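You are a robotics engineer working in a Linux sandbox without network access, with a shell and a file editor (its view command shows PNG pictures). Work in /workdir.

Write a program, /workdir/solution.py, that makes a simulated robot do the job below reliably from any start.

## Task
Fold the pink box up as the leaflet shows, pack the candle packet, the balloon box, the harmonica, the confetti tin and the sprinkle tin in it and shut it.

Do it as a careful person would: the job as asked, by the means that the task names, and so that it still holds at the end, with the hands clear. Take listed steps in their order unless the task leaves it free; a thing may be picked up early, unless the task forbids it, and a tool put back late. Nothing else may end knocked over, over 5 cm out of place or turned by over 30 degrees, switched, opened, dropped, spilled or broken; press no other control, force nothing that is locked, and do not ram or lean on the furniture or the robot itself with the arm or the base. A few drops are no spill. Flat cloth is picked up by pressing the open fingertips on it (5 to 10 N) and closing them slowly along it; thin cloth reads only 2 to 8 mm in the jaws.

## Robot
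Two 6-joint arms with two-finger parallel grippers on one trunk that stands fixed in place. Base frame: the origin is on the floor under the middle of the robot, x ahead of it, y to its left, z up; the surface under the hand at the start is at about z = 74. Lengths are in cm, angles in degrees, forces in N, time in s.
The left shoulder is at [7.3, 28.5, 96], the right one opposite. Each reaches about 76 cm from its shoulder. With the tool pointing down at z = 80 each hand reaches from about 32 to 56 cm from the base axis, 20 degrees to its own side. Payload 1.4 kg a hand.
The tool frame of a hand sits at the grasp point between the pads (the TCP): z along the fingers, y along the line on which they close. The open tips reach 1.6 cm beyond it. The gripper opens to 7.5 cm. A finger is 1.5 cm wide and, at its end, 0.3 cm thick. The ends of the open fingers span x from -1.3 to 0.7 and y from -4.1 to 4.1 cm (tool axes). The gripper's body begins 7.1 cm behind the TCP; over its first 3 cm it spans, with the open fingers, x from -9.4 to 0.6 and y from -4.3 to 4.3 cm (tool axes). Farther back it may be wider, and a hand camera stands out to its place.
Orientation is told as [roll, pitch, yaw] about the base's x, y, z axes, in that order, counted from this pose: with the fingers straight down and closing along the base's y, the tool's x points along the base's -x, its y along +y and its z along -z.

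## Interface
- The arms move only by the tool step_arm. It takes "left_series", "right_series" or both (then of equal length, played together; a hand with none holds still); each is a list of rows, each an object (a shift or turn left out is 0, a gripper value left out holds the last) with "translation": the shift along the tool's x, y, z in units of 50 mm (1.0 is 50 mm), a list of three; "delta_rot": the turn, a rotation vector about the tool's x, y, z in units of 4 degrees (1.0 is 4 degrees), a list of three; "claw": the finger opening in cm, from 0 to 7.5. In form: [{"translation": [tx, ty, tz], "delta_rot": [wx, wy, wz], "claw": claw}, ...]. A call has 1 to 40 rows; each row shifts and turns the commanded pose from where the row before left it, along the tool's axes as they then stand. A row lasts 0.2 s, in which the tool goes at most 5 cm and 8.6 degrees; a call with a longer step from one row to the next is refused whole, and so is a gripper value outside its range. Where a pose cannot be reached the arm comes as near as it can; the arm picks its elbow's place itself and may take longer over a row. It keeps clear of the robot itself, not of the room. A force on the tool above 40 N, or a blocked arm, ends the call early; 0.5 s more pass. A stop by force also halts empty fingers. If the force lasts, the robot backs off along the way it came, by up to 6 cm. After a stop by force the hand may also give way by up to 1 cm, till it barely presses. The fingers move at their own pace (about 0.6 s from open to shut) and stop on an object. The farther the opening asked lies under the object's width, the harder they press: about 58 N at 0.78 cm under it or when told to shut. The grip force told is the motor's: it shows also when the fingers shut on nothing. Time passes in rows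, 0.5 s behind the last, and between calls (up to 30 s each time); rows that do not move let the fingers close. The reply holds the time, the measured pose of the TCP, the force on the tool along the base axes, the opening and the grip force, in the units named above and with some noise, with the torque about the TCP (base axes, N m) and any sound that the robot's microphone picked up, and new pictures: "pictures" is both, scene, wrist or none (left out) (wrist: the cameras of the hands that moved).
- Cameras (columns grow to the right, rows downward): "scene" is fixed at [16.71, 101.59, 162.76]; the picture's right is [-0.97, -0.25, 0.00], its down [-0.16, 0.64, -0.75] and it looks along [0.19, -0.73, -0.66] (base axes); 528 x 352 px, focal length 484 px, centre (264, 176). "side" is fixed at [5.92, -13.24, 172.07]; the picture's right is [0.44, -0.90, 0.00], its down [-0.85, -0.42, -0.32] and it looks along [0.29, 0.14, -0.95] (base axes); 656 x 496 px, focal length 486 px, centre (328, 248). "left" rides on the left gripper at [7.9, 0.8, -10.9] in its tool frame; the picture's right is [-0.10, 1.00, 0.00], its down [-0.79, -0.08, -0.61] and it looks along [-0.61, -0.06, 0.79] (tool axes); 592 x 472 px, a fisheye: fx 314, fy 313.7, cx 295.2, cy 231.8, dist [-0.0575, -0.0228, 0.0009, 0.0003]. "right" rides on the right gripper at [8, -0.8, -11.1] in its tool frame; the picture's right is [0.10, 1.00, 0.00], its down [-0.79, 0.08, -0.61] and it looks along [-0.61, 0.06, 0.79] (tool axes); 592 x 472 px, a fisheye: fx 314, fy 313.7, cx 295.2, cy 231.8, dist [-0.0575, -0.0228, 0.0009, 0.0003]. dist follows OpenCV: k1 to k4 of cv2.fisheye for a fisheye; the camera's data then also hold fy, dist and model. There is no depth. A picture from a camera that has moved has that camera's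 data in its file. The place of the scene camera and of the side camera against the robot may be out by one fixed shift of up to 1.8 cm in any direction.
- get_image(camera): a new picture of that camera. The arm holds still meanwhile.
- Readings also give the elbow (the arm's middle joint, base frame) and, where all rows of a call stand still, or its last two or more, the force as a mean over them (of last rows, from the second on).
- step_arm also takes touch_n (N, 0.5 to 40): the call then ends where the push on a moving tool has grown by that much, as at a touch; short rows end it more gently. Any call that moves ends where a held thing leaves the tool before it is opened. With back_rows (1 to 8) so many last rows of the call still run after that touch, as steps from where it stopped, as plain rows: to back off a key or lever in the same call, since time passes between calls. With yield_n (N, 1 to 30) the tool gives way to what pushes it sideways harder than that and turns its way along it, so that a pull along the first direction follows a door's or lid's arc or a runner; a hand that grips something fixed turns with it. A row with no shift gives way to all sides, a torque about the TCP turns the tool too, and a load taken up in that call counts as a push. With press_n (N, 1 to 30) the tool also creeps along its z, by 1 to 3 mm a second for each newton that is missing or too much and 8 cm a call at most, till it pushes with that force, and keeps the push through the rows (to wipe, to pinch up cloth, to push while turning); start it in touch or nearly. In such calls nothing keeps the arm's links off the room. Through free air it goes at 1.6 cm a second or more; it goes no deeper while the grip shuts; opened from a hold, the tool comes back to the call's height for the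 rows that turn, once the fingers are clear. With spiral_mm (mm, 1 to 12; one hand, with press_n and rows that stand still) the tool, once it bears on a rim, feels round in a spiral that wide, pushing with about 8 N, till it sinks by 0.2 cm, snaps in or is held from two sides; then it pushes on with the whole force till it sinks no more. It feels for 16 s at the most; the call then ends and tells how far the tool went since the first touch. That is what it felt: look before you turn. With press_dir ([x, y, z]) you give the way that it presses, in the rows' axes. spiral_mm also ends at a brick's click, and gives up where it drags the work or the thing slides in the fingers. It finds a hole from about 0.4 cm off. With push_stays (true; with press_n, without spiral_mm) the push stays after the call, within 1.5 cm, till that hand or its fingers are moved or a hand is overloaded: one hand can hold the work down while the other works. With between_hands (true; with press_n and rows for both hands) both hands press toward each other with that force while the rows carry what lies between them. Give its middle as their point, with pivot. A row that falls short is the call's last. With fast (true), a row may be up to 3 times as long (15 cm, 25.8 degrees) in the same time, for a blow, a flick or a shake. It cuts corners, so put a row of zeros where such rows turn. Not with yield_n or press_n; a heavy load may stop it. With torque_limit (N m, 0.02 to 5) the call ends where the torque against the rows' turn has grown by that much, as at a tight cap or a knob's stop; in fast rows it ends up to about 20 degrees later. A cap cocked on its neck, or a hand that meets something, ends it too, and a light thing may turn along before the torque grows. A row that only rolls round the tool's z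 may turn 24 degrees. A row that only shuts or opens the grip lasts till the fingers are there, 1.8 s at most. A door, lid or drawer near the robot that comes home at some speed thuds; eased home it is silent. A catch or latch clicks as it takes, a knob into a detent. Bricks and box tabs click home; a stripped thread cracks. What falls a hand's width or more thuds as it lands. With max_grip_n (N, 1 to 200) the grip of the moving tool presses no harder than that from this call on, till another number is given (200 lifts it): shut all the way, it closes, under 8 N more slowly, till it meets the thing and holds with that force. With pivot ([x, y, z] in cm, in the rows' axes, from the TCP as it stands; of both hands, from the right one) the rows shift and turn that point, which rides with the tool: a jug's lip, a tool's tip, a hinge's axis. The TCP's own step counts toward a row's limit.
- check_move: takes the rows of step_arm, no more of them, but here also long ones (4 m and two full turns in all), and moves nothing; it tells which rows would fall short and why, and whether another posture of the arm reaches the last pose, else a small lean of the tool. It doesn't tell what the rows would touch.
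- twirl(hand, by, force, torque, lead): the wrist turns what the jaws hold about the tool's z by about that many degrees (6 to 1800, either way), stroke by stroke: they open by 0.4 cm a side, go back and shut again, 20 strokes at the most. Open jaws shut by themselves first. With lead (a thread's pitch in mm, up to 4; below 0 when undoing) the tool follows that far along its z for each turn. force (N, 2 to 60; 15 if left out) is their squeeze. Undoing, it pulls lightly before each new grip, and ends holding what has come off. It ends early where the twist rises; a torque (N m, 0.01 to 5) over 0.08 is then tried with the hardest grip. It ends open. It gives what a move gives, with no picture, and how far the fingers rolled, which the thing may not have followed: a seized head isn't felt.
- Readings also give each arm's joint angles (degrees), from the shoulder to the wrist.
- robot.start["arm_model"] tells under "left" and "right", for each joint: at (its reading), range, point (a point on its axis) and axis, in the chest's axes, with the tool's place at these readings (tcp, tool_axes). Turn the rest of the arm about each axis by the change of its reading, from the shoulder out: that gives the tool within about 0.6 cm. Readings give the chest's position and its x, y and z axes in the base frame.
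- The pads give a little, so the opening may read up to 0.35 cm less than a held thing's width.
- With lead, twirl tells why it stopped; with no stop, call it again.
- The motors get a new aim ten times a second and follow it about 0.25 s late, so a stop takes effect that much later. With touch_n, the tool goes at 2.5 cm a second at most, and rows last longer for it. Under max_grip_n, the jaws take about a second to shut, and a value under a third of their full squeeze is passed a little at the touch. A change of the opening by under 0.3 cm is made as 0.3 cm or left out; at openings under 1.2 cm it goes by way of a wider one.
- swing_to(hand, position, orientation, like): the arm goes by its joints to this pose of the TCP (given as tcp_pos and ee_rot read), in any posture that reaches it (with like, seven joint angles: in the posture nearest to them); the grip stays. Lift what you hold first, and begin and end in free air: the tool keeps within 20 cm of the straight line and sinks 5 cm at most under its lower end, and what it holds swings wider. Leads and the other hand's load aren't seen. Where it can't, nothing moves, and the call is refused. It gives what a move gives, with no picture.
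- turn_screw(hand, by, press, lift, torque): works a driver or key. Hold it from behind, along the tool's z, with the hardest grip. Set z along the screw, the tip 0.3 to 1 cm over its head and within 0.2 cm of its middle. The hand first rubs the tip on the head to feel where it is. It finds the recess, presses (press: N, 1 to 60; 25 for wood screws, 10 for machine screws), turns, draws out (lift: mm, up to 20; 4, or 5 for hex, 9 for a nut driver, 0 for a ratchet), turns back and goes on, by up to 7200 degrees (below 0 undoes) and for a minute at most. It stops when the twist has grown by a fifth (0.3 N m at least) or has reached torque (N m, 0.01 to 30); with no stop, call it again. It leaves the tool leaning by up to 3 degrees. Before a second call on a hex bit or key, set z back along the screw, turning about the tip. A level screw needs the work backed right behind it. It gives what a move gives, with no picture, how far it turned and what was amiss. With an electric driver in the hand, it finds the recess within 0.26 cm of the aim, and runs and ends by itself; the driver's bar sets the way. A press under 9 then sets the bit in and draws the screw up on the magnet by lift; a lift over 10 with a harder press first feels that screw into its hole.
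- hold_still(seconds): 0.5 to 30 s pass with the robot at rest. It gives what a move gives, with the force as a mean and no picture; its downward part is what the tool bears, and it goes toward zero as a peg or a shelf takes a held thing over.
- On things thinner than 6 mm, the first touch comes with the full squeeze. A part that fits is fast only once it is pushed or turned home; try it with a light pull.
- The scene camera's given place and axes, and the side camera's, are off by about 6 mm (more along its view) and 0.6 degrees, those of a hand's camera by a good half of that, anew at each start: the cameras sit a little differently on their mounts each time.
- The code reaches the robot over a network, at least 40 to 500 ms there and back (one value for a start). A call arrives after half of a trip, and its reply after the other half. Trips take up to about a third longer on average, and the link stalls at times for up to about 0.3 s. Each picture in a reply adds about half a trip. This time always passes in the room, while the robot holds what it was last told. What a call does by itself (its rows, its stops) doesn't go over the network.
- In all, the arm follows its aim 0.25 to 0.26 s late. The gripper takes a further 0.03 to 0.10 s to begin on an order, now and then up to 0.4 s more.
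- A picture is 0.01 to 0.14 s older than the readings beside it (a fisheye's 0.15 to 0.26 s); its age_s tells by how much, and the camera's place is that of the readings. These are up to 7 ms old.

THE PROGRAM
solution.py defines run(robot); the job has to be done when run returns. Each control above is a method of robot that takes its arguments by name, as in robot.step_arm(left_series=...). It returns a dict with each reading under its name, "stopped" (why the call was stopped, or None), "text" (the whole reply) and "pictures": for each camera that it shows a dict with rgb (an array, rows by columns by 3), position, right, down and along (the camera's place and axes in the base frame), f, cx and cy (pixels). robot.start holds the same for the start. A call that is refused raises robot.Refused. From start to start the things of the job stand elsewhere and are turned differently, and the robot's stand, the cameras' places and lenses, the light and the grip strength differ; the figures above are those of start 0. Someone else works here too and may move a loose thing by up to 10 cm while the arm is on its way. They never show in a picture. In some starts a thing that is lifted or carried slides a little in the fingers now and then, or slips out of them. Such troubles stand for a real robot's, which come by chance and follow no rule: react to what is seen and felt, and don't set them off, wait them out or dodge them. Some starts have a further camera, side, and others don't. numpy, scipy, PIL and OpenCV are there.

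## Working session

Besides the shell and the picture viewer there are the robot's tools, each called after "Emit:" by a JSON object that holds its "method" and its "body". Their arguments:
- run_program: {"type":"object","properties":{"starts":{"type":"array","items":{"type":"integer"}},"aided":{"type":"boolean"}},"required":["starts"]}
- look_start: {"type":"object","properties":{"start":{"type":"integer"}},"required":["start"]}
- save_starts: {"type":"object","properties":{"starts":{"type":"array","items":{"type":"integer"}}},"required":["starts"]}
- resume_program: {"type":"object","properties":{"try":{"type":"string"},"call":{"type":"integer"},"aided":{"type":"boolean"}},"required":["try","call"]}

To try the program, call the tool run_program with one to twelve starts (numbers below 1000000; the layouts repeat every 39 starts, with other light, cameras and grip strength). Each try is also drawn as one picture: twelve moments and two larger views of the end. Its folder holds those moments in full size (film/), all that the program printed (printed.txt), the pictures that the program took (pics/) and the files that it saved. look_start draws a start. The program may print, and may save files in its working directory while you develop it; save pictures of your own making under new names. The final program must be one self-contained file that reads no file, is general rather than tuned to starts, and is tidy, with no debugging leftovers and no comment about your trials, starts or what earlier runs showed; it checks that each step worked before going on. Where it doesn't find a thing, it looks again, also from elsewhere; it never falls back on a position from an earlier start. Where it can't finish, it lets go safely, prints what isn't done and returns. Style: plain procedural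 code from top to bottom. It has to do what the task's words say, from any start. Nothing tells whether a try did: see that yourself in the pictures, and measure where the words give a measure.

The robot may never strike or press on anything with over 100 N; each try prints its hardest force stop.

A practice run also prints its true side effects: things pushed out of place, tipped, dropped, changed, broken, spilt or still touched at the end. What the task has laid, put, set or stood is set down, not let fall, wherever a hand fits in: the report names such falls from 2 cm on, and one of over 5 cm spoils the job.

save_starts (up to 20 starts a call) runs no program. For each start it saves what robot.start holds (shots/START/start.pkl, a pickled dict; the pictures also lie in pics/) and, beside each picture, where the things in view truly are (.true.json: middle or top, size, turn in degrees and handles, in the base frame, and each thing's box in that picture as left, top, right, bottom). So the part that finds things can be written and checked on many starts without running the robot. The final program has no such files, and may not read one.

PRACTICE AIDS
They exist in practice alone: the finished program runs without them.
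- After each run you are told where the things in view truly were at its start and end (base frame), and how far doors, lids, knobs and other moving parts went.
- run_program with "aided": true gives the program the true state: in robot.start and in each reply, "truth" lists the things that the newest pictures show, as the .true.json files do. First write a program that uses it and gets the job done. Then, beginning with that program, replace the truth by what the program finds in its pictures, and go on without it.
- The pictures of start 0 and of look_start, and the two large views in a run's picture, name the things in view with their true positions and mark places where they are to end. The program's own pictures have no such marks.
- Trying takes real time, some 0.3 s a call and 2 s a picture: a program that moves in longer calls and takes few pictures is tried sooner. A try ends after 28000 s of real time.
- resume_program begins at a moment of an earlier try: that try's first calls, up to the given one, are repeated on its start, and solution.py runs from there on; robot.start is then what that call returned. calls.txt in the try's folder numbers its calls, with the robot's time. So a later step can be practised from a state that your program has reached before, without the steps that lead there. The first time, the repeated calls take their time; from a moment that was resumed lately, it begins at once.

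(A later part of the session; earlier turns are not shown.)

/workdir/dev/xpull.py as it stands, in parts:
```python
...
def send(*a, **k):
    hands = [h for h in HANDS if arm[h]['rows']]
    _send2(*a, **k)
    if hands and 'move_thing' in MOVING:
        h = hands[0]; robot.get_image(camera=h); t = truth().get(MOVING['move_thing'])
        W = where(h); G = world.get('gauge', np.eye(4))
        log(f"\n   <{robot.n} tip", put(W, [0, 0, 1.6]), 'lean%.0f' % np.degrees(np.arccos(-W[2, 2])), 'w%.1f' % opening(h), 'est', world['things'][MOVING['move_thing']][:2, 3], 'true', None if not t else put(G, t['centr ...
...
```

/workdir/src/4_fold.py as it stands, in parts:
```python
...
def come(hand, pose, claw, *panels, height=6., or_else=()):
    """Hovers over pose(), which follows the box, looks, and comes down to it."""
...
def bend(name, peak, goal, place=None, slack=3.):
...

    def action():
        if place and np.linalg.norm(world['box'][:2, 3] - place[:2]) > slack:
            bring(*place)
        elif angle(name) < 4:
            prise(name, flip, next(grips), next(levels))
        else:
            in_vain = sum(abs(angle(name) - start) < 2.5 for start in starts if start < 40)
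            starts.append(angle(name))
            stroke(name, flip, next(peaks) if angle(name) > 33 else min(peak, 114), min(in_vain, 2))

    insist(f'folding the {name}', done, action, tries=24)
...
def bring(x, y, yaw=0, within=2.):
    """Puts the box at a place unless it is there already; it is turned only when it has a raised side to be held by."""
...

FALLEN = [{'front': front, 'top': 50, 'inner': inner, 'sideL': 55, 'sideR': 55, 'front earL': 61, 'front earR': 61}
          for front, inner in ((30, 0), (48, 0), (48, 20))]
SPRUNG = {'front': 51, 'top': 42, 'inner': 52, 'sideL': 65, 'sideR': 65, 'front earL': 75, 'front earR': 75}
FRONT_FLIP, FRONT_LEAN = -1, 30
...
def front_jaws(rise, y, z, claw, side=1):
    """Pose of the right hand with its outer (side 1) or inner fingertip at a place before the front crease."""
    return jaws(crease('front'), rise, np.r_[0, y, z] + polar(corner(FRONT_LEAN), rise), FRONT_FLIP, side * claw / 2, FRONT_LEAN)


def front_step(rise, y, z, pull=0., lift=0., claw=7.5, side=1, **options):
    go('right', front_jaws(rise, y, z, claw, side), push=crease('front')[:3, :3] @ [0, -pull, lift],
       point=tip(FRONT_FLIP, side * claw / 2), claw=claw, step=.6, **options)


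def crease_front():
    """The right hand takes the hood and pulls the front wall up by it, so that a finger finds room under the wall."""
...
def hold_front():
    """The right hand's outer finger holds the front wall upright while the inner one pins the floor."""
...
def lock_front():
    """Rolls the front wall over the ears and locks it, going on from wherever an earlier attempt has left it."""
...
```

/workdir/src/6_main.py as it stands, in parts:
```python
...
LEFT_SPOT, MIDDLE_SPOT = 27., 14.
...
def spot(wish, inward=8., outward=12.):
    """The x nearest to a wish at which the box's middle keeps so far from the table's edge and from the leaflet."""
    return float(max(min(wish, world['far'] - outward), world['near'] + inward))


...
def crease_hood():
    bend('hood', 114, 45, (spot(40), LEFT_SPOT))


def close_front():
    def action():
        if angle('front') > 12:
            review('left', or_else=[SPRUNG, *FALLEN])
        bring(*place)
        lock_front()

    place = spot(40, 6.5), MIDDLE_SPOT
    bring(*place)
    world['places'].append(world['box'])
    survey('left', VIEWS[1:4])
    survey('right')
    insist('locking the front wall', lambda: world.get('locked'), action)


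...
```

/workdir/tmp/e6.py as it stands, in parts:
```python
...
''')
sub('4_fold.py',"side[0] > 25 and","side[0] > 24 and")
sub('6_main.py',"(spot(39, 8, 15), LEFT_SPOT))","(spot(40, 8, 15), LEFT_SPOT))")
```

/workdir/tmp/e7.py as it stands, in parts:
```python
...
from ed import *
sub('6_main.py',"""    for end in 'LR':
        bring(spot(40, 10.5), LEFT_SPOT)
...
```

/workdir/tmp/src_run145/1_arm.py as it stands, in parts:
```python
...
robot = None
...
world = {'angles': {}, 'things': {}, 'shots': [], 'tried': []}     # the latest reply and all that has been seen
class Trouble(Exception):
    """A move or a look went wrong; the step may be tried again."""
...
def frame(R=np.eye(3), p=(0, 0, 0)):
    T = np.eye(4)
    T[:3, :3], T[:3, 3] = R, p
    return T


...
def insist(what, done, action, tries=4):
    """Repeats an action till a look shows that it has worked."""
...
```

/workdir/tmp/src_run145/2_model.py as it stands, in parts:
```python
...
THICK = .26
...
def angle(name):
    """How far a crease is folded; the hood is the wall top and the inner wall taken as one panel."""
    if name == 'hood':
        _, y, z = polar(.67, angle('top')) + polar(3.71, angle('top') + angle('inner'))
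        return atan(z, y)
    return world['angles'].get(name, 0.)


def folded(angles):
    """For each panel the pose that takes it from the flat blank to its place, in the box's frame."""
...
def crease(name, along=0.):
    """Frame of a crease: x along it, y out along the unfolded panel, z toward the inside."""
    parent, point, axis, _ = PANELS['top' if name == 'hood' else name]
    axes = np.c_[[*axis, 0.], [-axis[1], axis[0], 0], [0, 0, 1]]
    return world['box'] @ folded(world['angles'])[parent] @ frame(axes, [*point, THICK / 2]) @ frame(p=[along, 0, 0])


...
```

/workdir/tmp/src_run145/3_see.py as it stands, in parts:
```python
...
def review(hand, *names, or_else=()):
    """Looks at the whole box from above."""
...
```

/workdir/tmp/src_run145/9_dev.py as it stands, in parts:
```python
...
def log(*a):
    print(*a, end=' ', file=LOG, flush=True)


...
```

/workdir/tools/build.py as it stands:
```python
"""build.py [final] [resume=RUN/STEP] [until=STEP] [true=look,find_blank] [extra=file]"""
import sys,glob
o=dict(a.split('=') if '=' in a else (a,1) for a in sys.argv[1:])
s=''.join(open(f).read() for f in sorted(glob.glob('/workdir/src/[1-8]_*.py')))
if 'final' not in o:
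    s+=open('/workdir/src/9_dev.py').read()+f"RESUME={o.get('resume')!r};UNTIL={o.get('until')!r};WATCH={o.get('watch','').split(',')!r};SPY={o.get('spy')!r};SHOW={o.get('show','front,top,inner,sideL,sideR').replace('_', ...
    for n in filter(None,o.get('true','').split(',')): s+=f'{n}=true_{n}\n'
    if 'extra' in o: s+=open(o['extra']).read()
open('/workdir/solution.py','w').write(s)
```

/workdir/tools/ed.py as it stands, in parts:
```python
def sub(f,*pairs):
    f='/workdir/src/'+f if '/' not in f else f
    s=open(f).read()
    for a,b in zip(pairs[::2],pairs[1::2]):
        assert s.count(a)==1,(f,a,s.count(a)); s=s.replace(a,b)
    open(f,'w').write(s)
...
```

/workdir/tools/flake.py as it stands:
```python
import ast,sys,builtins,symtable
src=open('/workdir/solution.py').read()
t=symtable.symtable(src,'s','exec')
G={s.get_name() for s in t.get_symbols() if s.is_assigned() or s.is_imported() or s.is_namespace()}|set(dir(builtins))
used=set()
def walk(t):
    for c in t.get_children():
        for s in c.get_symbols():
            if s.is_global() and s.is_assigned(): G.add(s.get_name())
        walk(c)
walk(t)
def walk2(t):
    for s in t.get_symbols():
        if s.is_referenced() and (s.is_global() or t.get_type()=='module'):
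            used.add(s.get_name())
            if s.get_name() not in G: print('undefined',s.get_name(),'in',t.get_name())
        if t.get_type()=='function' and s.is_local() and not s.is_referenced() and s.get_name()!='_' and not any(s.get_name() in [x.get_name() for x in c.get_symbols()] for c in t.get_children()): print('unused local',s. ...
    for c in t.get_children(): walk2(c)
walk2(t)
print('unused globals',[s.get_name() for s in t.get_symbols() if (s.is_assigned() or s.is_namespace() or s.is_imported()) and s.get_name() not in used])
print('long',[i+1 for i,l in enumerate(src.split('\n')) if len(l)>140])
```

```bash
cd /workdir && python - <<'E'
import sys; sys.path.insert(0,'tools')
from ed import sub,cut
sub('2_model.py','''    return world['box'] @ folded(world['angles'])[parent] @ frame(axes, [*point, THICK / 2]) @ frame(p=[along, 0, 0])''',
'''    hanger = folded({} if name == 'hood' else world['angles'])[parent]      # the hood is bent with the front wall pinned flat
    return world['box'] @ hanger @ frame(axes, [*point, THICK / 2]) @ frame(p=[along, 0, 0])''')
sub('4_fold.py','''FALLEN = [{'front': front, 'top': 50, 'inner': inner, 'sideL': 55, 'sideR': 55, 'front earL': 61, 'front earR': 61}
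          for front, inner in ((30, 0), (48, 0), (48, 20))]
''','''# States in which the front wall may be found after an attempt to lock it.
FLATTENED, *FALLEN = [{'front': front, 'top': top, 'inner': inner, 'sideL': 55, 'sideR': 55, 'front earL': 61, 'front earR': 61}
                      for front, top, inner in ((8, 22, 0), (30, 50, 0), (48, 50, 0), (48, 50, 20))]
''')
sub('6_main.py','''    def action():
        if angle('front') > 12:
            review('left', or_else=[SPRUNG, *FALLEN])
        bring(*place)
        lock_front()

    place = spot(40, 6.5), MIDDLE_SPOT
''','''    def action():
        if next(attempts):
            review('left', or_else=[SPRUNG, FLATTENED, *FALLEN])
        if angle('top') < 33 and angle('front') < 20:
            crease_hood()
        bring(*place)
        lock_front()

    place, attempts = (spot(40, 6.5), MIDDLE_SPOT), iter(range(6))
''',"insist('locking the front wall', lambda: world.get('locked'), action)","insist('locking the front wall', lambda: world.get('locked'), action, tries=6)")
E
ls runs/146_start507/*.ck | xargs -n1 basename | tail -22 | tr '\n' ' '
cat > dev/xflat.py <<'E'
def first():
    world['step'] = 'close_front'
    def action():
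        if next(attempts):
            review('left', or_else=[SPRUNG, FLATTENED, *FALLEN])
            log('STATE', {k: round(angle(k)) for k in ('front', 'top', 'inner')}, {k: round(robot.angles[k]) for k in ('front', 'top', 'inner')})
        else:
            crease_front()
            good = globals()['front_jaws']
            globals()['front_jaws'] = lambda rise, y, z, claw, side=1: good(rise, 3.9 if y == 7.2 else y, z, claw, side)
            try: hold_front()
            finally: globals()['front_jaws'] = good
            raise Trouble('no block')
        if angle('top') < 33 and angle('front') < 20:
            crease_hood()
        bring(*place)
        lock_front()
    place, attempts = (spot(40, 6.5), MIDDLE_SPOT), iter(range(6))
    insist('locking the front wall', lambda: world.get('locked'), action, tries=6)
E
export OMP_NUM_THREADS=1 OPENBLAS_NUM_THREADS=1; python tools/build.py resume=146_start507/178_crease_front until=first extra=dev/xflat.py
```

```text
225_stand_far_side.ck 234_roll_hood.ck 253_squeeze_front.ck 260_catch_tabs.ck 274_press_home.ck 33_scan_table.ck 50_prise.ck 57_stroke.ck 60_stroke.ck 63_stroke.ck 66_stroke.ck 78_prise.ck 84_stroke.ck 87_stroke.ck 90_stroke.ck 93_stroke.ck clear_way.ck close_front.ck crease_hood.ck fold_front_ears.ck prepare.ck raise_sides.ck 
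```

```bash
cd /workdir; ls runs/146_start507/*.ck | xargs -n1 basename | grep -E "^(1[5-9]|2[0-2])[0-9]_" | tr '\n' ' '; tail -c 1500 solution.py | head -8; grep -n "FLATTENED" src/*.py
```

```text
150_carry.ck 175_anchor.ck 178_crease_front.ck 225_stand_far_side.ck     print('end', robot.n, {SHORT[k]: round(v) for k, v in world['angles'].items()})
    except (Trouble, Unfinished) as why:
        log('\nFAILED', why, [f.name for f in traceback.extract_tb(why.__traceback__)][1:]); print('FAILED in', world['step'], robot.n, str(why)[:100])
        if not DRY: recover()
DRY = False
_print = print
def print(*a, **k):
    (_print if 'file' in k or a[0] == 'end' or a[0] == 'FAILED in' else lambda *a: log('{', str(a[0])[:90], '}'))(*a, **k)
src/4_fold.py:254:FLATTENED, *FALLEN = [{'front': front, 'top': top, 'inner': inner, 'sideL': 55, 'sideR': 55, 'front earL': 61, 'front earR': 61}
src/6_main.py:51:            review('left', or_else=[SPRUNG, FLATTENED, *FALLEN])
```

```bash
cd /workdir && grep -n "^RESUME=\|^def first" solution.py | cut -c1-120
```

```text
2430:RESUME='146_start507/178_crease_front';UNTIL='first';WATCH=[''];SPY=None;SHOW=['front', 'top', 'inner', 'sideL', 's
2431:def first():
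```

Emit:
{"method": "resume_program", "body": {"try": "146_start507", "call": 178, "aided": true}}

```text
start 507: the program ran to its end; ended at 667 s after 108 calls; force stops 1, the hardest at 40 N; side effects: none; picture: runs/149_start507/film.png
truly, at the start (base frame, cm): pink box middle [39.1, 12.3, 74.1], turned -16.0 degrees; candle packet middle [27.5, -11.7, 74.8], turned 117.0 degrees; pink box inside top [39.1, 12.4, 74.3], turned -16.0 degrees; balloon box middle [37.3, -28.3, 74.9], turned -47.0 degrees; harmonica middle [35.4, -16.1, 74.8], turned -105.0 degrees; confetti tin middle [50.6, -19.9, 74.8], turned 65.0 degrees; sprinkle tin middle [29.3, -25.9, 74.9], turned -146.0 degrees; pink box left front ear middle [25.5, 7.0, 74.1], turned to 0.0 degrees (shut 90.0, open 0.0); pink box inner wall middle [35.5, -0.4, 74.1], turned to 0.0 degrees (shut 90.0, open 0.0); pink box wall top middle [36.1, 1.8, 74.1], turned to -0.0 degrees (shut 90.0, open 0.0); pink box front wall middle [36.7, 4.0, 74.1], turned to -0.0 degrees (shut 90.0, open 0.0); pink box left side middle [27.9, 15.4, 74.1], turned to 0.0 degrees (shut 90.0, open 0.0); pink box right front ear middle [47.9, 0.7, 74.1], turned to 0.0 degrees (shut 90.0, open 0.0); pink box left back ear middle [30.2, 23.6, 74.1], turned to 0.0 degrees (shut 90.0, open 0.0); pink box back wall middle [41.4, 20.6, 74.1], turned to -0.0 degrees (shut 90.0, open 0.0); pink box right side middle [50.2, 9.2, 74.1], turned to 0.0 degrees (shut 90.0, open 0.0)
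truly, at the end (base frame, cm): pink box middle [40.7, 13.3, 74.2], turned 2.0 degrees; candle packet middle [27.5, -11.7, 74.8], turned 117.0 degrees; pink box inside top [40.7, 13.5, 74.3], turned 2.0 degrees; balloon box middle [37.3, -28.3, 74.9], turned -47.0 degrees; harmonica middle [35.4, -16.1, 74.8], turned -105.0 degrees; confetti tin middle [50.6, -19.9, 74.8], turned 65.0 degrees; sprinkle tin middle [29.3, -25.9, 74.9], turned -146.0 degrees; pink box wall top middle [40.9, 7.0, 78.0], turned to 90.8 degrees (shut 90.0, open 0.0); pink box inner wall middle [40.9, 7.3, 76.1], turned to 88.1 degrees (shut 90.0, open 0.0); pink box front wall middle [41.0, 6.6, 76.1], turned to 89.2 degrees (shut 90.0, open 0.0); pink box right front ear middle [48.2, 7.2, 76.1], turned to 89.5 degrees (shut 90.0, open 0.0); pink box left side middle [31.0, 13.0, 76.1], turned to 89.0 degrees (shut 90.0, open 0.0); pink box right side middle [50.4, 13.7, 76.1], turned to 89.0 degrees (shut 90.0, open 0.0); pink box back wall middle [40.4, 21.9, 74.2], turned to -0.0 degrees (shut 90.0, open 0.0); pink box left back ear middle [30.7, 21.5, 76.1], turned to 0.0 degrees (shut 90.0, open 0.0); pink box right back ear middle [50.1, 22.2, 76.1], turned to 0.6 degrees (shut 90.0, open 0.0)
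truly, parts that move: pink box left front ear turns from 90 (shut) to 0 (open) degrees: 0 at the start, 0 to 117.2 on the way, 89.5 at the end; pink box inner wall turns from 90 (shut) to 0 (open) degrees: 0 at the start, -3.5 to 108.8 on the way, 88.1 at the end; pink box wall top turns from 90 (shut) to 0 (open) degrees: -0 at the start, -0 to 96.7 on the way, 90.8 at the end; pink box front wall turns from 90 (shut) to 0 (open) degrees: -0 at the start, -0.2 to 90.8 on the way, 89.2 at the end; pink box left side turns from 90 (shut) to 0 (open) degrees: 0 at the start, 0 to 89.9 on the way, 89 at the end; pink box right front ear turns from 90 (shut) to 0 (open) degrees: 0 at the start, 0 to 106.3 on the way, 89.5 at the end; pink box left back ear turns from 90 (shut) to 0 (open) degrees: 0 at the start, 0 to 0 on the way, 0 at the end; pink box back wall turns from 90 (shut) to 0 (open) degrees: -0 at the start, -0.1 to 1.6 on the way, -0 at the end
end 286 {'sL': 89, 'sR': 89, 'feL': 90, 'feR': 90, 'top': 90, 'fr': 89, 'in': 89}
```

```bash
cd /workdir; cut -c1-1500 runs/149_start507/trace.txt
```

```text
FIRST 178: crease_front [180 @40,13/1 e1.1] swing(right) >72 hold_front [189 @41,14/1] { locking the front wall: no block } recover [207 @41,13/1] STATE {'front': 18, 'top': 38, 'inner': 0} {'front': 17, 'top': 38, 'inner': 0} anchor crease_front swing(right) >73 hold_front stand_near_side stand_far_side [239 top=36(49) sL=76] [246 top=32(49) sR=81] roll_hood swing(left) >218 squeeze_front catch_tabs press_home [279 @41,13/2] <click, click> 
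```

```bash
cd /workdir && python - <<'E'
s=open('dev/xflat.py').read()
a=s.index("            good = globals()"); b=s.index("            raise Trouble('no block')")
s=s[:a]+"""            come('right', lambda: front_jaws(66, 3.9, 1.5, 7.5), 7.5, height=5.5)
            front_step(66, 6.5, .3, -3, -6, rows=4); send()
"""+s[b:]
open('dev/xflat.py','w').write(s)
E
export OMP_NUM_THREADS=1 OPENBLAS_NUM_THREADS=1; python tools/build.py resume=146_start507/178_crease_front until=first extra=dev/xflat.py
```

```text
(no output)
```

Emit:
{"method": "resume_program", "body": {"try": "146_start507", "call": 178, "aided": true}}

```text
start 507: the program ran to its end; ended at 722 s after 123 calls; force stops 0; side effects: none; picture: runs/150_start507/film.png
truly, at the start (base frame, cm): pink box middle [39.1, 12.3, 74.1], turned -16.0 degrees; candle packet middle [27.5, -11.7, 74.8], turned 117.0 degrees; pink box inside top [39.1, 12.4, 74.3], turned -16.0 degrees; balloon box middle [37.3, -28.3, 74.9], turned -47.0 degrees; harmonica middle [35.4, -16.1, 74.8], turned -105.0 degrees; confetti tin middle [50.6, -19.9, 74.8], turned 65.0 degrees; sprinkle tin middle [29.3, -25.9, 74.9], turned -146.0 degrees; pink box left front ear middle [25.5, 7.0, 74.1], turned to 0.0 degrees (shut 90.0, open 0.0); pink box inner wall middle [35.5, -0.4, 74.1], turned to 0.0 degrees (shut 90.0, open 0.0); pink box wall top middle [36.1, 1.8, 74.1], turned to -0.0 degrees (shut 90.0, open 0.0); pink box front wall middle [36.7, 4.0, 74.1], turned to -0.0 degrees (shut 90.0, open 0.0); pink box left side middle [27.9, 15.4, 74.1], turned to 0.0 degrees (shut 90.0, open 0.0); pink box right front ear middle [47.9, 0.7, 74.1], turned to 0.0 degrees (shut 90.0, open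 0.0); pink box left back ear middle [30.2, 23.6, 74.1], turned to 0.0 degrees (shut 90.0, open 0.0); pink box back wall middle [41.4, 20.6, 74.1], turned to -0.0 degrees (shut 90.0, open 0.0); pink box right side middle [50.2, 9.2, 74.1], turned to 0.0 degrees (shut 90.0, open 0.0)
truly, at the end (base frame, cm): pink box middle [40.4, 14.0, 74.2], turned 2.0 degrees; candle packet middle [27.5, -11.7, 74.8], turned 117.0 degrees; pink box inside top [40.4, 14.2, 74.3], turned 2.0 degrees; balloon box middle [37.3, -28.3, 74.9], turned -47.0 degrees; harmonica middle [35.4, -16.1, 74.8], turned -105.0 degrees; confetti tin middle [50.6, -19.9, 74.8], turned 65.0 degrees; sprinkle tin middle [29.3, -25.9, 74.9], turned -146.0 degrees; pink box wall top middle [40.6, 7.6, 78.0], turned to 90.9 degrees (shut 90.0, open 0.0); pink box inner wall middle [40.6, 8.0, 76.1], turned to 88.1 degrees (shut 90.0, open 0.0); pink box front wall middle [40.6, 7.3, 76.1], turned to 89.2 degrees (shut 90.0, open 0.0); pink box left front ear middle [33.4, 7.4, 76.1], turned to 89.5 degrees (shut 90.0, open 0.0); pink box right front ear middle [47.9, 7.9, 76.1], turned to 89.5 degrees (shut 90.0, open 0.0); pink box left side middle [30.7, 13.7, 76.1], turned to 89.0 degrees (shut 90.0, open 0.0); pink box right side middle [50.1, 14.3, 76.1], turned to 89.0 degrees (shut 90.0, open 0.0); pink box back wall middle [40.1, 22.6, 74.2], turned to -0.1 degrees (shut 90.0, open 0.0); pink box left back ear middle [30.5, 22.2, 76.1], turned to 0.0 degrees (shut 90.0, open 0.0)
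truly, parts that move: pink box left front ear turns from 90 (shut) to 0 (open) degrees: 0 at the start, 0 to 110.2 on the way, 89.5 at the end; pink box inner wall turns from 90 (shut) to 0 (open) degrees: 0 at the start, -3.4 to 109.3 on the way, 88.1 at the end; pink box wall top turns from 90 (shut) to 0 (open) degrees: -0 at the start, -0 to 95 on the way, 90.9 at the end; pink box front wall turns from 90 (shut) to 0 (open) degrees: -0 at the start, -0 to 94.4 on the way, 89.2 at the end; pink box left side turns from 90 (shut) to 0 (open) degrees: 0 at the start, 0 to 89.5 on the way, 89 at the end; pink box right front ear turns from 90 (shut) to 0 (open) degrees: 0 at the start, 0 to 110.3 on the way, 89.5 at the end; pink box left back ear turns from 90 (shut) to 0 (open) degrees: 0 at the start, 0 to 0 on the way, 0 at the end; pink box back wall turns from 90 (shut) to 0 (open) degrees: -0 at the start, -0.6 to 1.8 on the way, -0.1 at the end
end 301 {'sL': 89, 'sR': 89, 'feL': 90, 'feR': 90, 'top': 90, 'fr': 89, 'in': 89}
```

```bash
cd /workdir; cut -c1-2500 runs/150_start507/trace.txt
```

```text
FIRST 178: crease_front [180 @40,13/1 e1.0] swing(right) >72 [189 @41,14/1] { locking the front wall: no block } recover STATE {'front': 8, 'top': 22, 'inner': 0} {'front': 8, 'top': 19, 'inner': -2} carry(sideL) [206 sL=54 @41,27/-1] [208 @41,26/-1] [210 top=18] stroke(hood) [213 top=33 @41,27/-1] stroke(hood) [216 top=41 @41,28/-3] stroke(hood) [219 top=55] carry(sideL) [224 sL=54 @41,14/1] anchor crease_front swing(right) >72 hold_front stand_near_side [247 @40,14/1] stand_far_side [254 sL=76 @41,14/1] [258 sR=76] roll_hood swing(left) >218 squeeze_front <STOP 278 stopped in row 2 (right hand): the held thing left the tool; the comma> catch_tabs <click, click>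 press_home [296 @41,14/2] 
```

```bash
cd /workdir && export OMP_NUM_THREADS=1 OPENBLAS_NUM_THREADS=1; python tools/build.py final && python tools/flake.py | grep -v "unused local"; rm -rf tmp/src_run151; cp -r src tmp/src_run151
```

```text
unused globals ['run']
long []
```

Emit:
{"method": "run_program", "body": {"starts": [512,513,514,515,516,517,518,519,520,521,522,523]}}

```text
start 512: the program ran to its end; ended at 1581 s after 556 calls; force stops 1, the hardest at 40 N; side effects: none; picture: runs/151_start512/film.png
truly, at the start (base frame, cm): pink box middle [33.4, 11.0, 74.1], turned 23.0 degrees; candle packet middle [34.3, -20.2, 74.8], turned -144.0 degrees; pink box inside top [33.3, 11.2, 74.3], turned 23.0 degrees; balloon box middle [52.1, -17.0, 74.9], turned 63.0 degrees; harmonica middle [41.2, -10.5, 74.8], turned 30.0 degrees; confetti tin middle [51.0, -5.2, 74.8], turned -107.0 degrees; sprinkle tin middle [36.8, -30.9, 74.9], turned 34.0 degrees; pink box left side middle [22.7, 6.5, 74.1], turned to 0.0 degrees (shut 90.0, open 0.0); pink box left front ear middle [26.1, -1.5, 74.1], turned to 0.0 degrees (shut 90.0, open 0.0); pink box front wall middle [36.7, 3.1, 74.1], turned to -0.0 degrees (shut 90.0, open 0.0); pink box inner wall middle [38.5, -1.1, 74.1], turned to 0.0 degrees (shut 90.0, open 0.0); pink box left back ear middle [19.4, 14.4, 74.1], turned to 0.0 degrees (shut 90.0, open 0.0); pink box wall top middle [37.6, 1.0, 74.1], turned to -0.0 degrees (shut 90.0, open 0.0); pink box back wall middle [30.0, 19.0, 74.1], turned to -0.0 degrees (shut 90.0, open 0.0); pink box left lid wing middle [17.0, 22.5, 74.1], turned to 0.0 degrees (shut 90.0, open 0.0); pink box right side middle [44.1, 15.6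, 74.1], turned to 0.0 degrees (shut 90.0, open 0.0)
truly, at the end (base frame, cm): pink box middle [40.3, 2.4, 74.1], turned 11.0 degrees; candle packet middle [44.4, 1.3, 75.1], turned -79.0 degrees; pink box inside top [40.3, 2.6, 74.3], turned 11.0 degrees; balloon box middle [34.4, 3.2, 75.2], turned 101.0 degrees; harmonica middle [36.2, -1.0, 75.1], turned 10.0 degrees; confetti tin middle [44.5, 6.2, 75.1], turned -10.0 degrees; sprinkle tin middle [39.5, 5.8, 75.2], turned 45.0 degrees; pink box back wall middle [39.0, 9.1, 76.1], turned to 87.0 degrees (shut 90.0, open 0.0); pink box left back ear middle [31.8, 7.3, 76.1], turned to 89.4 degrees (shut 90.0, open 0.0); pink box right back ear middle [46.4, 10.1, 76.1], turned to 89.3 degrees (shut 90.0, open 0.0); pink box left front ear middle [34.4, -5.2, 76.1], turned to 89.5 degrees (shut 90.0, open 0.0); pink box wall top middle [41.5, -3.8, 78.0], turned to 90.9 degrees (shut 90.0, open 0.0); pink box lid middle [40.2, 3.1, 77.7], turned to 96.1 degrees (shut 90.0, open 0.0); pink box front wall middle [41.6, -4.1, 76.1], turned to 89.2 degrees (shut 90.0, open 0.0); pink box inner wall middle [41.5, -3.4, 76.1], turned to 88.1 degrees (shut 90.0, open 0.0); pink box lid flap middle [41.4, -3.0, 75.9], turned to 83.3 degrees (shut 90.0, open 0.0)
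truly, parts that move: pink box left side turns from 90 (shut) to 0 (open) degrees: 0 at the start, 0 to 90.2 on the way, 89.7 at the end; pink box left front ear turns from 90 (shut) to 0 (open) degrees: 0 at the start, 0 to 117.6 on the way, 89.5 at the end; pink box front wall turns from 90 (shut) to 0 (open) degrees: -0 at the start, -0.1 to 90.6 on the way, 89.2 at the end; pink box inner wall turns from 90 (shut) to 0 (open) degrees: 0 at the start, -4.3 to 108.6 on the way, 88.1 at the end; pink box left back ear turns from 90 (shut) to 0 (open) degrees: 0 at the start, 0 to 172 on the way, 89.4 at the end; pink box wall top turns from 90 (shut) to 0 (open) degrees: -0 at the start, -0 to 98.3 on the way, 90.9 at the end; pink box back wall turns from 90 (shut) to 0 (open) degrees: -0 at the start, -0.2 to 90.7 on the way, 87 at the end; pink box left lid wing turns from 90 (shut) to 0 (open) degrees: 0 at the start, 0 to 91.6 on the way, 88.2 at the end
folding the wingL: stopped in row 3 (left hand): the force on the tool passed its limit at 40 N (the readings are from after the stop); the commanded pose is now the measured one

start 513: the program ran to its end; ended at 1626 s after 594 calls; force stops 2, the hardest at 40 N; side effects: none; picture: runs/151_start513/film.png
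truly, at the start (base frame, cm): pink box middle [46.6, 12.7, 74.1], turned 3.0 degrees; candle packet middle [49.6, -9.0, 74.8], turned 141.0 degrees; pink box inside top [46.6, 12.8, 74.3], turned 3.0 degrees; balloon box middle [60.9, -14.0, 74.9], turned -6.0 degrees; harmonica middle [51.4, -32.4, 74.8], turned 43.0 degrees; confetti tin middle [65.8, 3.2, 74.8], turned 10.0 degrees; sprinkle tin middle [52.4, -23.4, 74.9], turned 136.0 degrees; pink box left side middle [35.0, 12.0, 74.1], turned to 0.0 degrees (shut 90.0, open 0.0); pink box left front ear middle [35.5, 3.3, 74.1], turned to 0.0 degrees (shut 90.0, open 0.0); pink box left back ear middle [34.6, 20.6, 74.1], turned to 0.0 degrees (shut 90.0, open 0.0); pink box front wall middle [47.0, 4.0, 74.1], turned to -0.0 degrees (shut 90.0, open 0.0); pink box left lid wing middle [35.1, 29.1, 74.1], turned to 0.0 degrees (shut 90.0, open 0.0); pink box back wall middle [46.1, 21.3, 74.1], turned to -0.0 degrees (shut 90.0, open 0.0); pink box wall top middle [47.2, 1.8, 74.1], turned to -0.0 degrees (shut 90.0, open 0.0); pink box inner wall middle [47.3, -0.5, 74.1], turned to 0.0 degrees (shut 90.0, open 0.0); pink box lid middle [45.7, 29.4, 74.1], turned to -0.0 degrees (shut 90.0, open 0.0)
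truly, at the end (base frame, cm): pink box middle [41.4, 2.3, 74.1], turned 11.0 degrees; candle packet middle [45.9, 1.4, 75.1], turned 100.0 degrees; pink box inside top [41.4, 2.5, 74.3], turned 11.0 degrees; balloon box middle [35.4, 3.5, 75.2], turned 101.0 degrees; harmonica middle [37.2, -0.8, 75.1], turned 11.0 degrees; confetti tin middle [45.5, 6.5, 75.1], turned 99.0 degrees; sprinkle tin middle [39.6, 6.0, 76.0], turned 155.0 degrees; pink box back wall middle [40.2, 9.0, 76.1], turned to 87.0 degrees (shut 90.0, open 0.0); pink box left back ear middle [32.9, 7.2, 76.1], turned to 89.3 degrees (shut 90.0, open 0.0); pink box right back ear middle [47.5, 9.9, 76.1], turned to 89.3 degrees (shut 90.0, open 0.0); pink box left front ear middle [35.5, -5.2, 76.1], turned to 89.5 degrees (shut 90.0, open 0.0); pink box wall top middle [42.6, -3.9, 78.1], turned to 90.6 degrees (shut 90.0, open 0.0); pink box front wall middle [42.6, -4.2, 76.1], turned to 89.2 degrees (shut 90.0, open 0.0); pink box lid middle [41.3, 3.0, 77.7], turned to 96.1 degrees (shut 90.0, open 0.0); pink box inner wall middle [42.5, -3.5, 76.1], turned to 88.4 degrees (shut 90.0, open 0.0); pink box lid flap middle [42.4, -3.1, 75.9], turned to 83.3 degrees (shut 90.0, open 0.0)
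truly, parts that move: pink box left side turns from 90 (shut) to 0 (open) degrees: 0 at the start, 0 to 90.1 on the way, 89.8 at the end; pink box left front ear turns from 90 (shut) to 0 (open) degrees: 0 at the start, 0 to 119.3 on the way, 89.5 at the end; pink box left back ear turns from 90 (shut) to 0 (open) degrees: 0 at the start, 0 to 172 on the way, 89.3 at the end; pink box front wall turns from 90 (shut) to 0 (open) degrees: -0 at the start, -0 to 91 on the way, 89.2 at the end; pink box left lid wing turns from 90 (shut) to 0 (open) degrees: 0 at the start, 0 to 91.1 on the way, 87.7 at the end; pink box back wall turns from 90 (shut) to 0 (open) degrees: -0 at the start, -0.2 to 90.7 on the way, 87 at the end; pink box wall top turns from 90 (shut) to 0 (open) degrees: -0 at the start, -0 to 98.1 on the way, 90.6 at the end; pink box inner wall turns from 90 (shut) to 0 (open) degrees: 0 at the start, -3 to 108.4 on the way, 88.4 at the end
folding the sideL: stopped in row 12 (left hand): the force on the tool passed its limit at 40 N (the readings are from after the stop); the commanded pose is now the measured one
folding the sideR: stopped in row 7 (left hand): the force on the tool passed its limit at 40 N (the readings are from after the stop); the commanded pose is now the measured one

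start 514: the program ran to its end; ended at 1446 s after 562 calls; force stops 2, the hardest at 40 N; side effects: none; picture: runs/151_start514/film.png
truly, at the start (base frame, cm): pink box middle [39.3, 15.7, 74.1], turned -24.0 degrees; candle packet middle [34.8, -29.4, 74.8], turned 33.0 degrees; pink box inside top [39.4, 15.9, 74.3], turned -24.0 degrees; balloon box middle [39.1, -12.7, 74.9], turned 108.0 degrees; harmonica middle [48.5, -6.8, 74.8], turned -166.0 degrees; confetti tin middle [55.4, -14.1, 74.8], turned 170.0 degrees; sprinkle tin middle [46.5, -14.7, 74.9], turned -32.0 degrees; pink box front wall middle [35.8, 7.9, 74.1], turned to -0.0 degrees (shut 90.0, open 0.0); pink box wall top middle [34.9, 5.8, 74.1], turned to -0.0 degrees (shut 90.0, open 0.0); pink box inner wall middle [33.9, 3.7, 74.1], turned to 0.0 degrees (shut 90.0, open 0.0); pink box left front ear middle [25.2, 12.5, 74.1], turned to 0.0 degrees (shut 90.0, open 0.0); pink box left side middle [28.8, 20.5, 74.1], turned to 0.0 degrees (shut 90.0, open 0.0); pink box right front ear middle [46.3, 3.0, 74.1], turned to 0.0 degrees (shut 90.0, open 0.0); pink box right side middle [49.9, 11.0, 74.1], turned to 0.0 degrees (shut 90.0, open 0.0); pink box back wall middle [42.9, 23.6, 74.1], turned to -0.0 degrees (shut 90.0, open 0.0); pink box left back ear middle [32.3, 28.3, 74.1], turned to 0.0 degrees (shut 90.0, open 0.0)
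truly, at the end (base frame, cm): pink box middle [40.6, 2.8, 74.1], turned 10.0 degrees; candle packet middle [45.0, 1.8, 75.1], turned 101.0 degrees; pink box inside top [40.6, 3.0, 74.3], turned 10.0 degrees; balloon box middle [34.7, 3.6, 75.2], turned 100.0 degrees; harmonica middle [36.6, -0.7, 75.1], turned -170.0 degrees; confetti tin middle [44.4, 6.9, 75.1], turned -105.0 degrees; sprinkle tin middle [40.0, 6.3, 75.2], turned -22.0 degrees; pink box back wall middle [39.4, 9.5, 76.1], turned to 87.0 degrees (shut 90.0, open 0.0); pink box left back ear middle [32.2, 7.7, 76.1], turned to 89.4 degrees (shut 90.0, open 0.0); pink box right back ear middle [46.8, 10.4, 76.1], turned to 89.3 degrees (shut 90.0, open 0.0); pink box lid middle [40.5, 3.5, 77.7], turned to 96.0 degrees (shut 90.0, open 0.0); pink box wall top middle [41.7, -3.5, 78.1], turned to 90.7 degrees (shut 90.0, open 0.0); pink box front wall middle [41.8, -3.8, 76.1], turned to 89.2 degrees (shut 90.0, open 0.0); pink box left lid wing middle [31.4, 1.6, 76.3], turned to 87.2 degrees (shut 90.0, open 0.0); pink box inner wall middle [41.7, -3.1, 76.1], turned to 88.3 degrees (shut 90.0, open 0.0); pink box left side middle [31.1, 1.1, 76.1], turned to 89.7 degrees (shut 90.0, open 0.0)
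truly, parts that move: pink box front wall turns from 90 (shut) to 0 (open) degrees: -0 at the start, -0 to 98.7 on the way, 89.2 at the end; pink box wall top turns from 90 (shut) to 0 (open) degrees: -0 at the start, -0 to 91.3 on the way, 90.7 at the end; pink box inner wall turns from 90 (shut) to 0 (open) degrees: 0 at the start, -1.8 to 108.6 on the way, 88.3 at the end; pink box left front ear turns from 90 (shut) to 0 (open) degrees: 0 at the start, 0 to 117.1 on the way, 89.5 at the end; pink box left side turns from 90 (shut) to 0 (open) degrees: 0 at the start, 0 to 89.7 on the way, 89.7 at the end; pink box right front ear turns from 90 (shut) to 0 (open) degrees: 0 at the start, 0 to 116.9 on the way, 89.5 at the end; pink box right side turns from 90 (shut) to 0 (open) degrees: 0 at the start, 0 to 91.6 on the way, 90 at the end; pink box back wall turns from 90 (shut) to 0 (open) degrees: -0 at the start, -0.1 to 90.7 on the way, 87 at the end
folding the sideL: stopped in row 12 (left hand): the force on the tool passed its limit at 40 N (the readings are from after the stop); the commanded pose is now the measured one
folding the sideR: stopped in row 4 (left hand): the force on the tool passed its limit at 40 N (the readings are from after the stop); the commanded pose is now the measured one

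start 515: the program ran to its end; ended at 1636 s after 621 calls; force stops 3, the hardest at 40 N; side effects: none; picture: runs/151_start515/film.png
truly, at the start (base frame, cm): pink box middle [50.4, 13.6, 74.1], turned 1.0 degrees; candle packet middle [49.9, -11.0, 74.8], turned -163.0 degrees; pink box inside top [50.4, 13.7, 74.3], turned 1.0 degrees; balloon box middle [40.7, -10.0, 74.9], turned -135.0 degrees; harmonica middle [58.7, -7.3, 74.8], turned 22.0 degrees; confetti tin middle [61.1, -14.7, 74.8], turned -39.0 degrees; sprinkle tin middle [68.5, 3.5, 74.9], turned -104.0 degrees; pink box left front ear middle [39.0, 4.6, 74.1], turned to 0.0 degrees (shut 90.0, open 0.0); pink box left lid wing middle [39.4, 30.3, 74.1], turned to 0.0 degrees (shut 90.0, open 0.0); pink box inner wall middle [50.7, 0.4, 74.1], turned to 0.0 degrees (shut 90.0, open 0.0); pink box lid flap middle [49.9, 38.0, 74.1], turned to 0.0 degrees (shut 90.0, open 0.0); pink box wall top middle [50.6, 2.7, 74.1], turned to -0.0 degrees (shut 90.0, open 0.0); pink box front wall middle [50.6, 4.9, 74.1], turned to -0.0 degrees (shut 90.0, open 0.0); pink box left back ear middle [38.6, 21.9, 74.1], turned to 0.0 degrees (shut 90.0, open 0.0); pink box left side middle [38.8, 13.3, 74.1], turned to 0.0 degrees (shut 90.0, open 0.0); pink box lid middle [50.0, 30.3, 74.1], turned to -0.0 degrees (shut 90.0, open 0.0)
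truly, at the end (base frame, cm): pink box middle [42.2, 2.6, 74.1], turned 10.0 degrees; candle packet middle [46.5, 1.4, 75.1], turned -80.0 degrees; pink box inside top [42.2, 2.7, 74.3], turned 10.0 degrees; balloon box middle [36.8, 3.5, 75.2], turned -81.0 degrees; harmonica middle [38.4, -0.9, 75.1], turned 10.0 degrees; confetti tin middle [46.7, 6.1, 75.1], turned 46.0 degrees; sprinkle tin middle [42.0, 6.1, 75.2], turned -119.0 degrees; pink box back wall middle [41.0, 9.2, 76.1], turned to 87.0 degrees (shut 90.0, open 0.0); pink box left back ear middle [33.8, 7.5, 76.1], turned to 89.3 degrees (shut 90.0, open 0.0); pink box right back ear middle [48.4, 10.1, 76.1], turned to 89.3 degrees (shut 90.0, open 0.0); pink box left front ear middle [36.2, -5.0, 76.1], turned to 89.5 degrees (shut 90.0, open 0.0); pink box lid middle [42.1, 3.2, 77.7], turned to 96.1 degrees (shut 90.0, open 0.0); pink box wall top middle [43.4, -3.7, 78.0], turned to 90.8 degrees (shut 90.0, open 0.0); pink box front wall middle [43.4, -4.0, 76.1], turned to 89.2 degrees (shut 90.0, open 0.0); pink box left lid wing middle [33.0, 1.4, 76.3], turned to 88.7 degrees (shut 90.0, open 0.0); pink box inner wall middle [43.3, -3.3, 76.1], turned to 88.1 degrees (shut 90.0, open 0.0)
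truly, parts that move: pink box left front ear turns from 90 (shut) to 0 (open) degrees: 0 at the start, 0 to 116 on the way, 89.5 at the end; pink box left lid wing turns from 90 (shut) to 0 (open) degrees: 0 at the start, 0 to 91.1 on the way, 88.7 at the end; pink box inner wall turns from 90 (shut) to 0 (open) degrees: 0 at the start, -2.7 to 109.8 on the way, 88.1 at the end; pink box lid flap turns from 90 (shut) to 0 (open) degrees: 0 at the start, 0 to 101.4 on the way, 83.3 at the end; pink box wall top turns from 90 (shut) to 0 (open) degrees: -0 at the start, -0 to 98.4 on the way, 90.8 at the end; pink box front wall turns from 90 (shut) to 0 (open) degrees: -0 at the start, -0 to 95.1 on the way, 89.2 at the end; pink box left back ear turns from 90 (shut) to 0 (open) degrees: 0 at the start, 0 to 172 on the way, 89.3 at the end; pink box left side turns from 90 (shut) to 0 (open) degrees: 0 at the start, 0 to 94.8 on the way, 89.7 at the end
folding the sideL: stopped in row 10 (left hand): the force on the tool passed its limit at 40 N (the readings are from after the stop); the commanded pose is now the measured one
folding the sideR: stopped in row 13 (left hand): the force on the tool passed its limit at 40 N (the readings are from after the stop); the commanded pose is now the measured one
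folding the hood: stopped in row 6 (left hand): the force on the tool passed its limit at 40 N (the readings are from after the stop); the commanded pose is now the measured one

start 516: the program ran to its end; ended at 1424 s after 638 calls; force stops 1, the hardest at 40 N; side effects: none; picture: runs/151_start516/film.png
truly, at the start (base frame, cm): pink box middle [43.0, 14.3, 74.1], turned 13.0 degrees; candle packet middle [36.0, -10.9, 74.8], turned 169.0 degrees; pink box inside top [42.9, 14.5, 74.3], turned 13.0 degrees; balloon box middle [54.3, -14.2, 74.9], turned 58.0 degrees; harmonica middle [42.6, -22.1, 74.8], turned -164.0 degrees; confetti tin middle [27.2, -4.5, 74.8], turned 15.0 degrees; sprinkle tin middle [43.2, -6.9, 74.9], turned -174.0 degrees; pink box left side middle [31.6, 11.7, 74.1], turned to 0.0 degrees (shut 90.0, open 0.0); pink box left back ear middle [29.8, 20.1, 74.1], turned to 0.0 degrees (shut 90.0, open 0.0); pink box left front ear middle [33.6, 3.2, 74.1], turned to 0.0 degrees (shut 90.0, open 0.0); pink box back wall middle [41.1, 22.7, 74.1], turned to -0.0 degrees (shut 90.0, open 0.0); pink box front wall middle [44.9, 5.9, 74.1], turned to -0.0 degrees (shut 90.0, open 0.0); pink box wall top middle [45.4, 3.6, 74.1], turned to -0.0 degrees (shut 90.0, open 0.0); pink box left lid wing middle [28.8, 28.5, 74.1], turned to 0.0 degrees (shut 90.0, open 0.0); pink box inner wall middle [45.9, 1.5, 74.1], turned to 0.0 degrees (shut 90.0, open 0.0); pink box lid middle [39.3, 30.6, 74.1], turned to -0.0 degrees (shut 90.0, open 0.0)
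truly, at the end (base frame, cm): pink box middle [40.5, 15.6, 74.2], turned 4.0 degrees; candle packet middle [36.0, -10.9, 74.8], turned 169.0 degrees; pink box inside top [40.4, 15.8, 74.3], turned 4.0 degrees; balloon box middle [54.3, -14.2, 74.9], turned 58.0 degrees; harmonica middle [42.6, -22.1, 74.8], turned -164.0 degrees; confetti tin middle [36.1, -30.0, 74.8], turned -60.0 degrees; sprinkle tin middle [46.2, -32.0, 74.9], turned -173.0 degrees; pink box left lid wing middle [28.7, 31.9, 74.2], turned to 0.4 degrees (shut 90.0, open 0.0); pink box lid flap middle [38.9, 40.0, 74.2], turned to 0.0 degrees (shut 90.0, open 0.0); pink box lid middle [39.4, 32.3, 74.2], turned to 0.0 degrees (shut 90.0, open 0.0); pink box left back ear middle [29.5, 23.5, 75.9], turned to 0.0 degrees (shut 90.0, open 0.0); pink box back wall middle [39.9, 24.2, 74.2], turned to -0.0 degrees (shut 90.0, open 0.0); pink box right lid wing middle [50.0, 33.3, 74.2], turned to 0.3 degrees (shut 90.0, open 0.0); pink box right back ear middle [50.2, 24.8, 75.9], turned to 0.3 degrees (shut 90.0, open 0.0); pink box left side middle [30.1, 14.9, 76.0], turned to 67.2 degrees (shut 90.0, open 0.0); pink box right side middle [50.8, 16.3, 76.0], turned to 67.8 degrees (shut 90.0, open 0.0)
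truly, parts that move: pink box left side turns from 90 (shut) to 0 (open) degrees: 0 at the start, 0 to 89.4 on the way, 67.2 at the end; pink box left back ear turns from 90 (shut) to 0 (open) degrees: 0 at the start, 0 to 0 on the way, 0 at the end; pink box left front ear turns from 90 (shut) to 0 (open) degrees: 0 at the start, 0 to 118.9 on the way, 76.6 at the end; pink box back wall turns from 90 (shut) to 0 (open) degrees: -0 at the start, -0.2 to 1.3 on the way, -0 at the end; pink box front wall turns from 90 (shut) to 0 (open) degrees: -0 at the start, -0.1 to 92.3 on the way, 54.2 at the end; pink box wall top turns from 90 (shut) to 0 (open) degrees: -0 at the start, -0 to 70 on the way, 36.7 at the end; pink box left lid wing turns from 90 (shut) to 0 (open) degrees: 0 at the start, 0 to 0.4 on the way, 0.4 at the end; pink box inner wall turns from 90 (shut) to 0 (open) degrees: 0 at the start, -2.7 to 121.7 on the way, 60.8 at the end
clearing the table: stopped in row 6 (right hand): the held thing left the tool; the commanded pose is now the measured one
folding the hood: stopped in row 2 (left hand): the force on the tool passed its limit at 40 N (the readings are from after the stop); the commanded pose is now the measured one
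locking the front wall: the tabs have not caught
locking the front wall: the tabs have not caught
locking the front wall: the tabs have not caught
locking the front wall: the tabs have not caught
locking the front wall: the front wall has slipped off the finger
locking the front wall: the tabs have not caught
Not done: locking the front wall

start 517: the program ran to its end; ended at 1602 s after 656 calls; force stops 0; side effects: none; picture: runs/151_start517/film.png
truly, at the start (base frame, cm): pink box middle [41.7, 27.8, 74.1], turned -35.0 degrees; candle packet middle [32.7, -8.4, 74.8], turned -154.0 degrees; pink box inside top [41.8, 27.9, 74.3], turned -35.0 degrees; balloon box middle [57.7, 7.6, 74.9], turned -94.0 degrees; harmonica middle [48.6, 1.2, 74.8], turned 98.0 degrees; confetti tin middle [54.7, -9.2, 74.8], turned 98.0 degrees; sprinkle tin middle [29.2, 3.2, 74.9], turned -69.0 degrees; pink box inner wall middle [34.1, 17.0, 74.1], turned to 0.0 degrees (shut 90.0, open 0.0); pink box wall top middle [35.4, 18.8, 74.1], turned to -0.0 degrees (shut 90.0, open 0.0); pink box front wall middle [36.7, 20.7, 74.1], turned to -0.0 degrees (shut 90.0, open 0.0); pink box left front ear middle [27.2, 27.3, 74.1], turned to 0.0 degrees (shut 90.0, open 0.0); pink box left side middle [32.2, 34.5, 74.1], turned to 0.0 degrees (shut 90.0, open 0.0); pink box right front ear middle [46.1, 13.9, 74.1], turned to 0.0 degrees (shut 90.0, open 0.0); pink box right side middle [51.2, 21.0, 74.1], turned to 0.0 degrees (shut 90.0, open 0.0); pink box back wall middle [46.7, 34.8, 74.1], turned to -0.0 degrees (shut 90.0, open 0.0); pink box left back ear middle [37.2, 41.4, 74.1], turned to 0.0 degrees (shut 90.0, open 0.0)
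truly, at the end (base frame, cm): pink box middle [42.7, 1.7, 74.1], turned 10.0 degrees; candle packet middle [47.4, 1.2, 75.1], turned -79.0 degrees; pink box inside top [42.7, 1.9, 74.3], turned 10.0 degrees; balloon box middle [37.2, 3.0, 75.2], turned -80.0 degrees; harmonica middle [39.0, -1.0, 75.1], turned 10.0 degrees; confetti tin middle [48.0, 6.4, 75.1], turned -160.0 degrees; sprinkle tin middle [41.4, 5.6, 75.2], turned -113.0 degrees; pink box back wall middle [41.5, 8.4, 76.1], turned to 87.0 degrees (shut 90.0, open 0.0); pink box left back ear middle [34.3, 6.7, 76.1], turned to 89.4 degrees (shut 90.0, open 0.0); pink box left front ear middle [36.7, -5.8, 76.1], turned to 89.5 degrees (shut 90.0, open 0.0); pink box right back ear middle [48.9, 9.2, 76.1], turned to 89.3 degrees (shut 90.0, open 0.0); pink box wall top middle [43.8, -4.6, 78.1], turned to 90.1 degrees (shut 90.0, open 0.0); pink box front wall middle [43.9, -4.9, 76.1], turned to 89.2 degrees (shut 90.0, open 0.0); pink box lid middle [42.6, 2.4, 77.7], turned to 96.1 degrees (shut 90.0, open 0.0); pink box inner wall middle [43.7, -4.2, 76.1], turned to 88.9 degrees (shut 90.0, open 0.0); pink box lid flap middle [43.7, -3.7, 75.9], turned to 83.3 degrees (shut 90.0, open 0.0)
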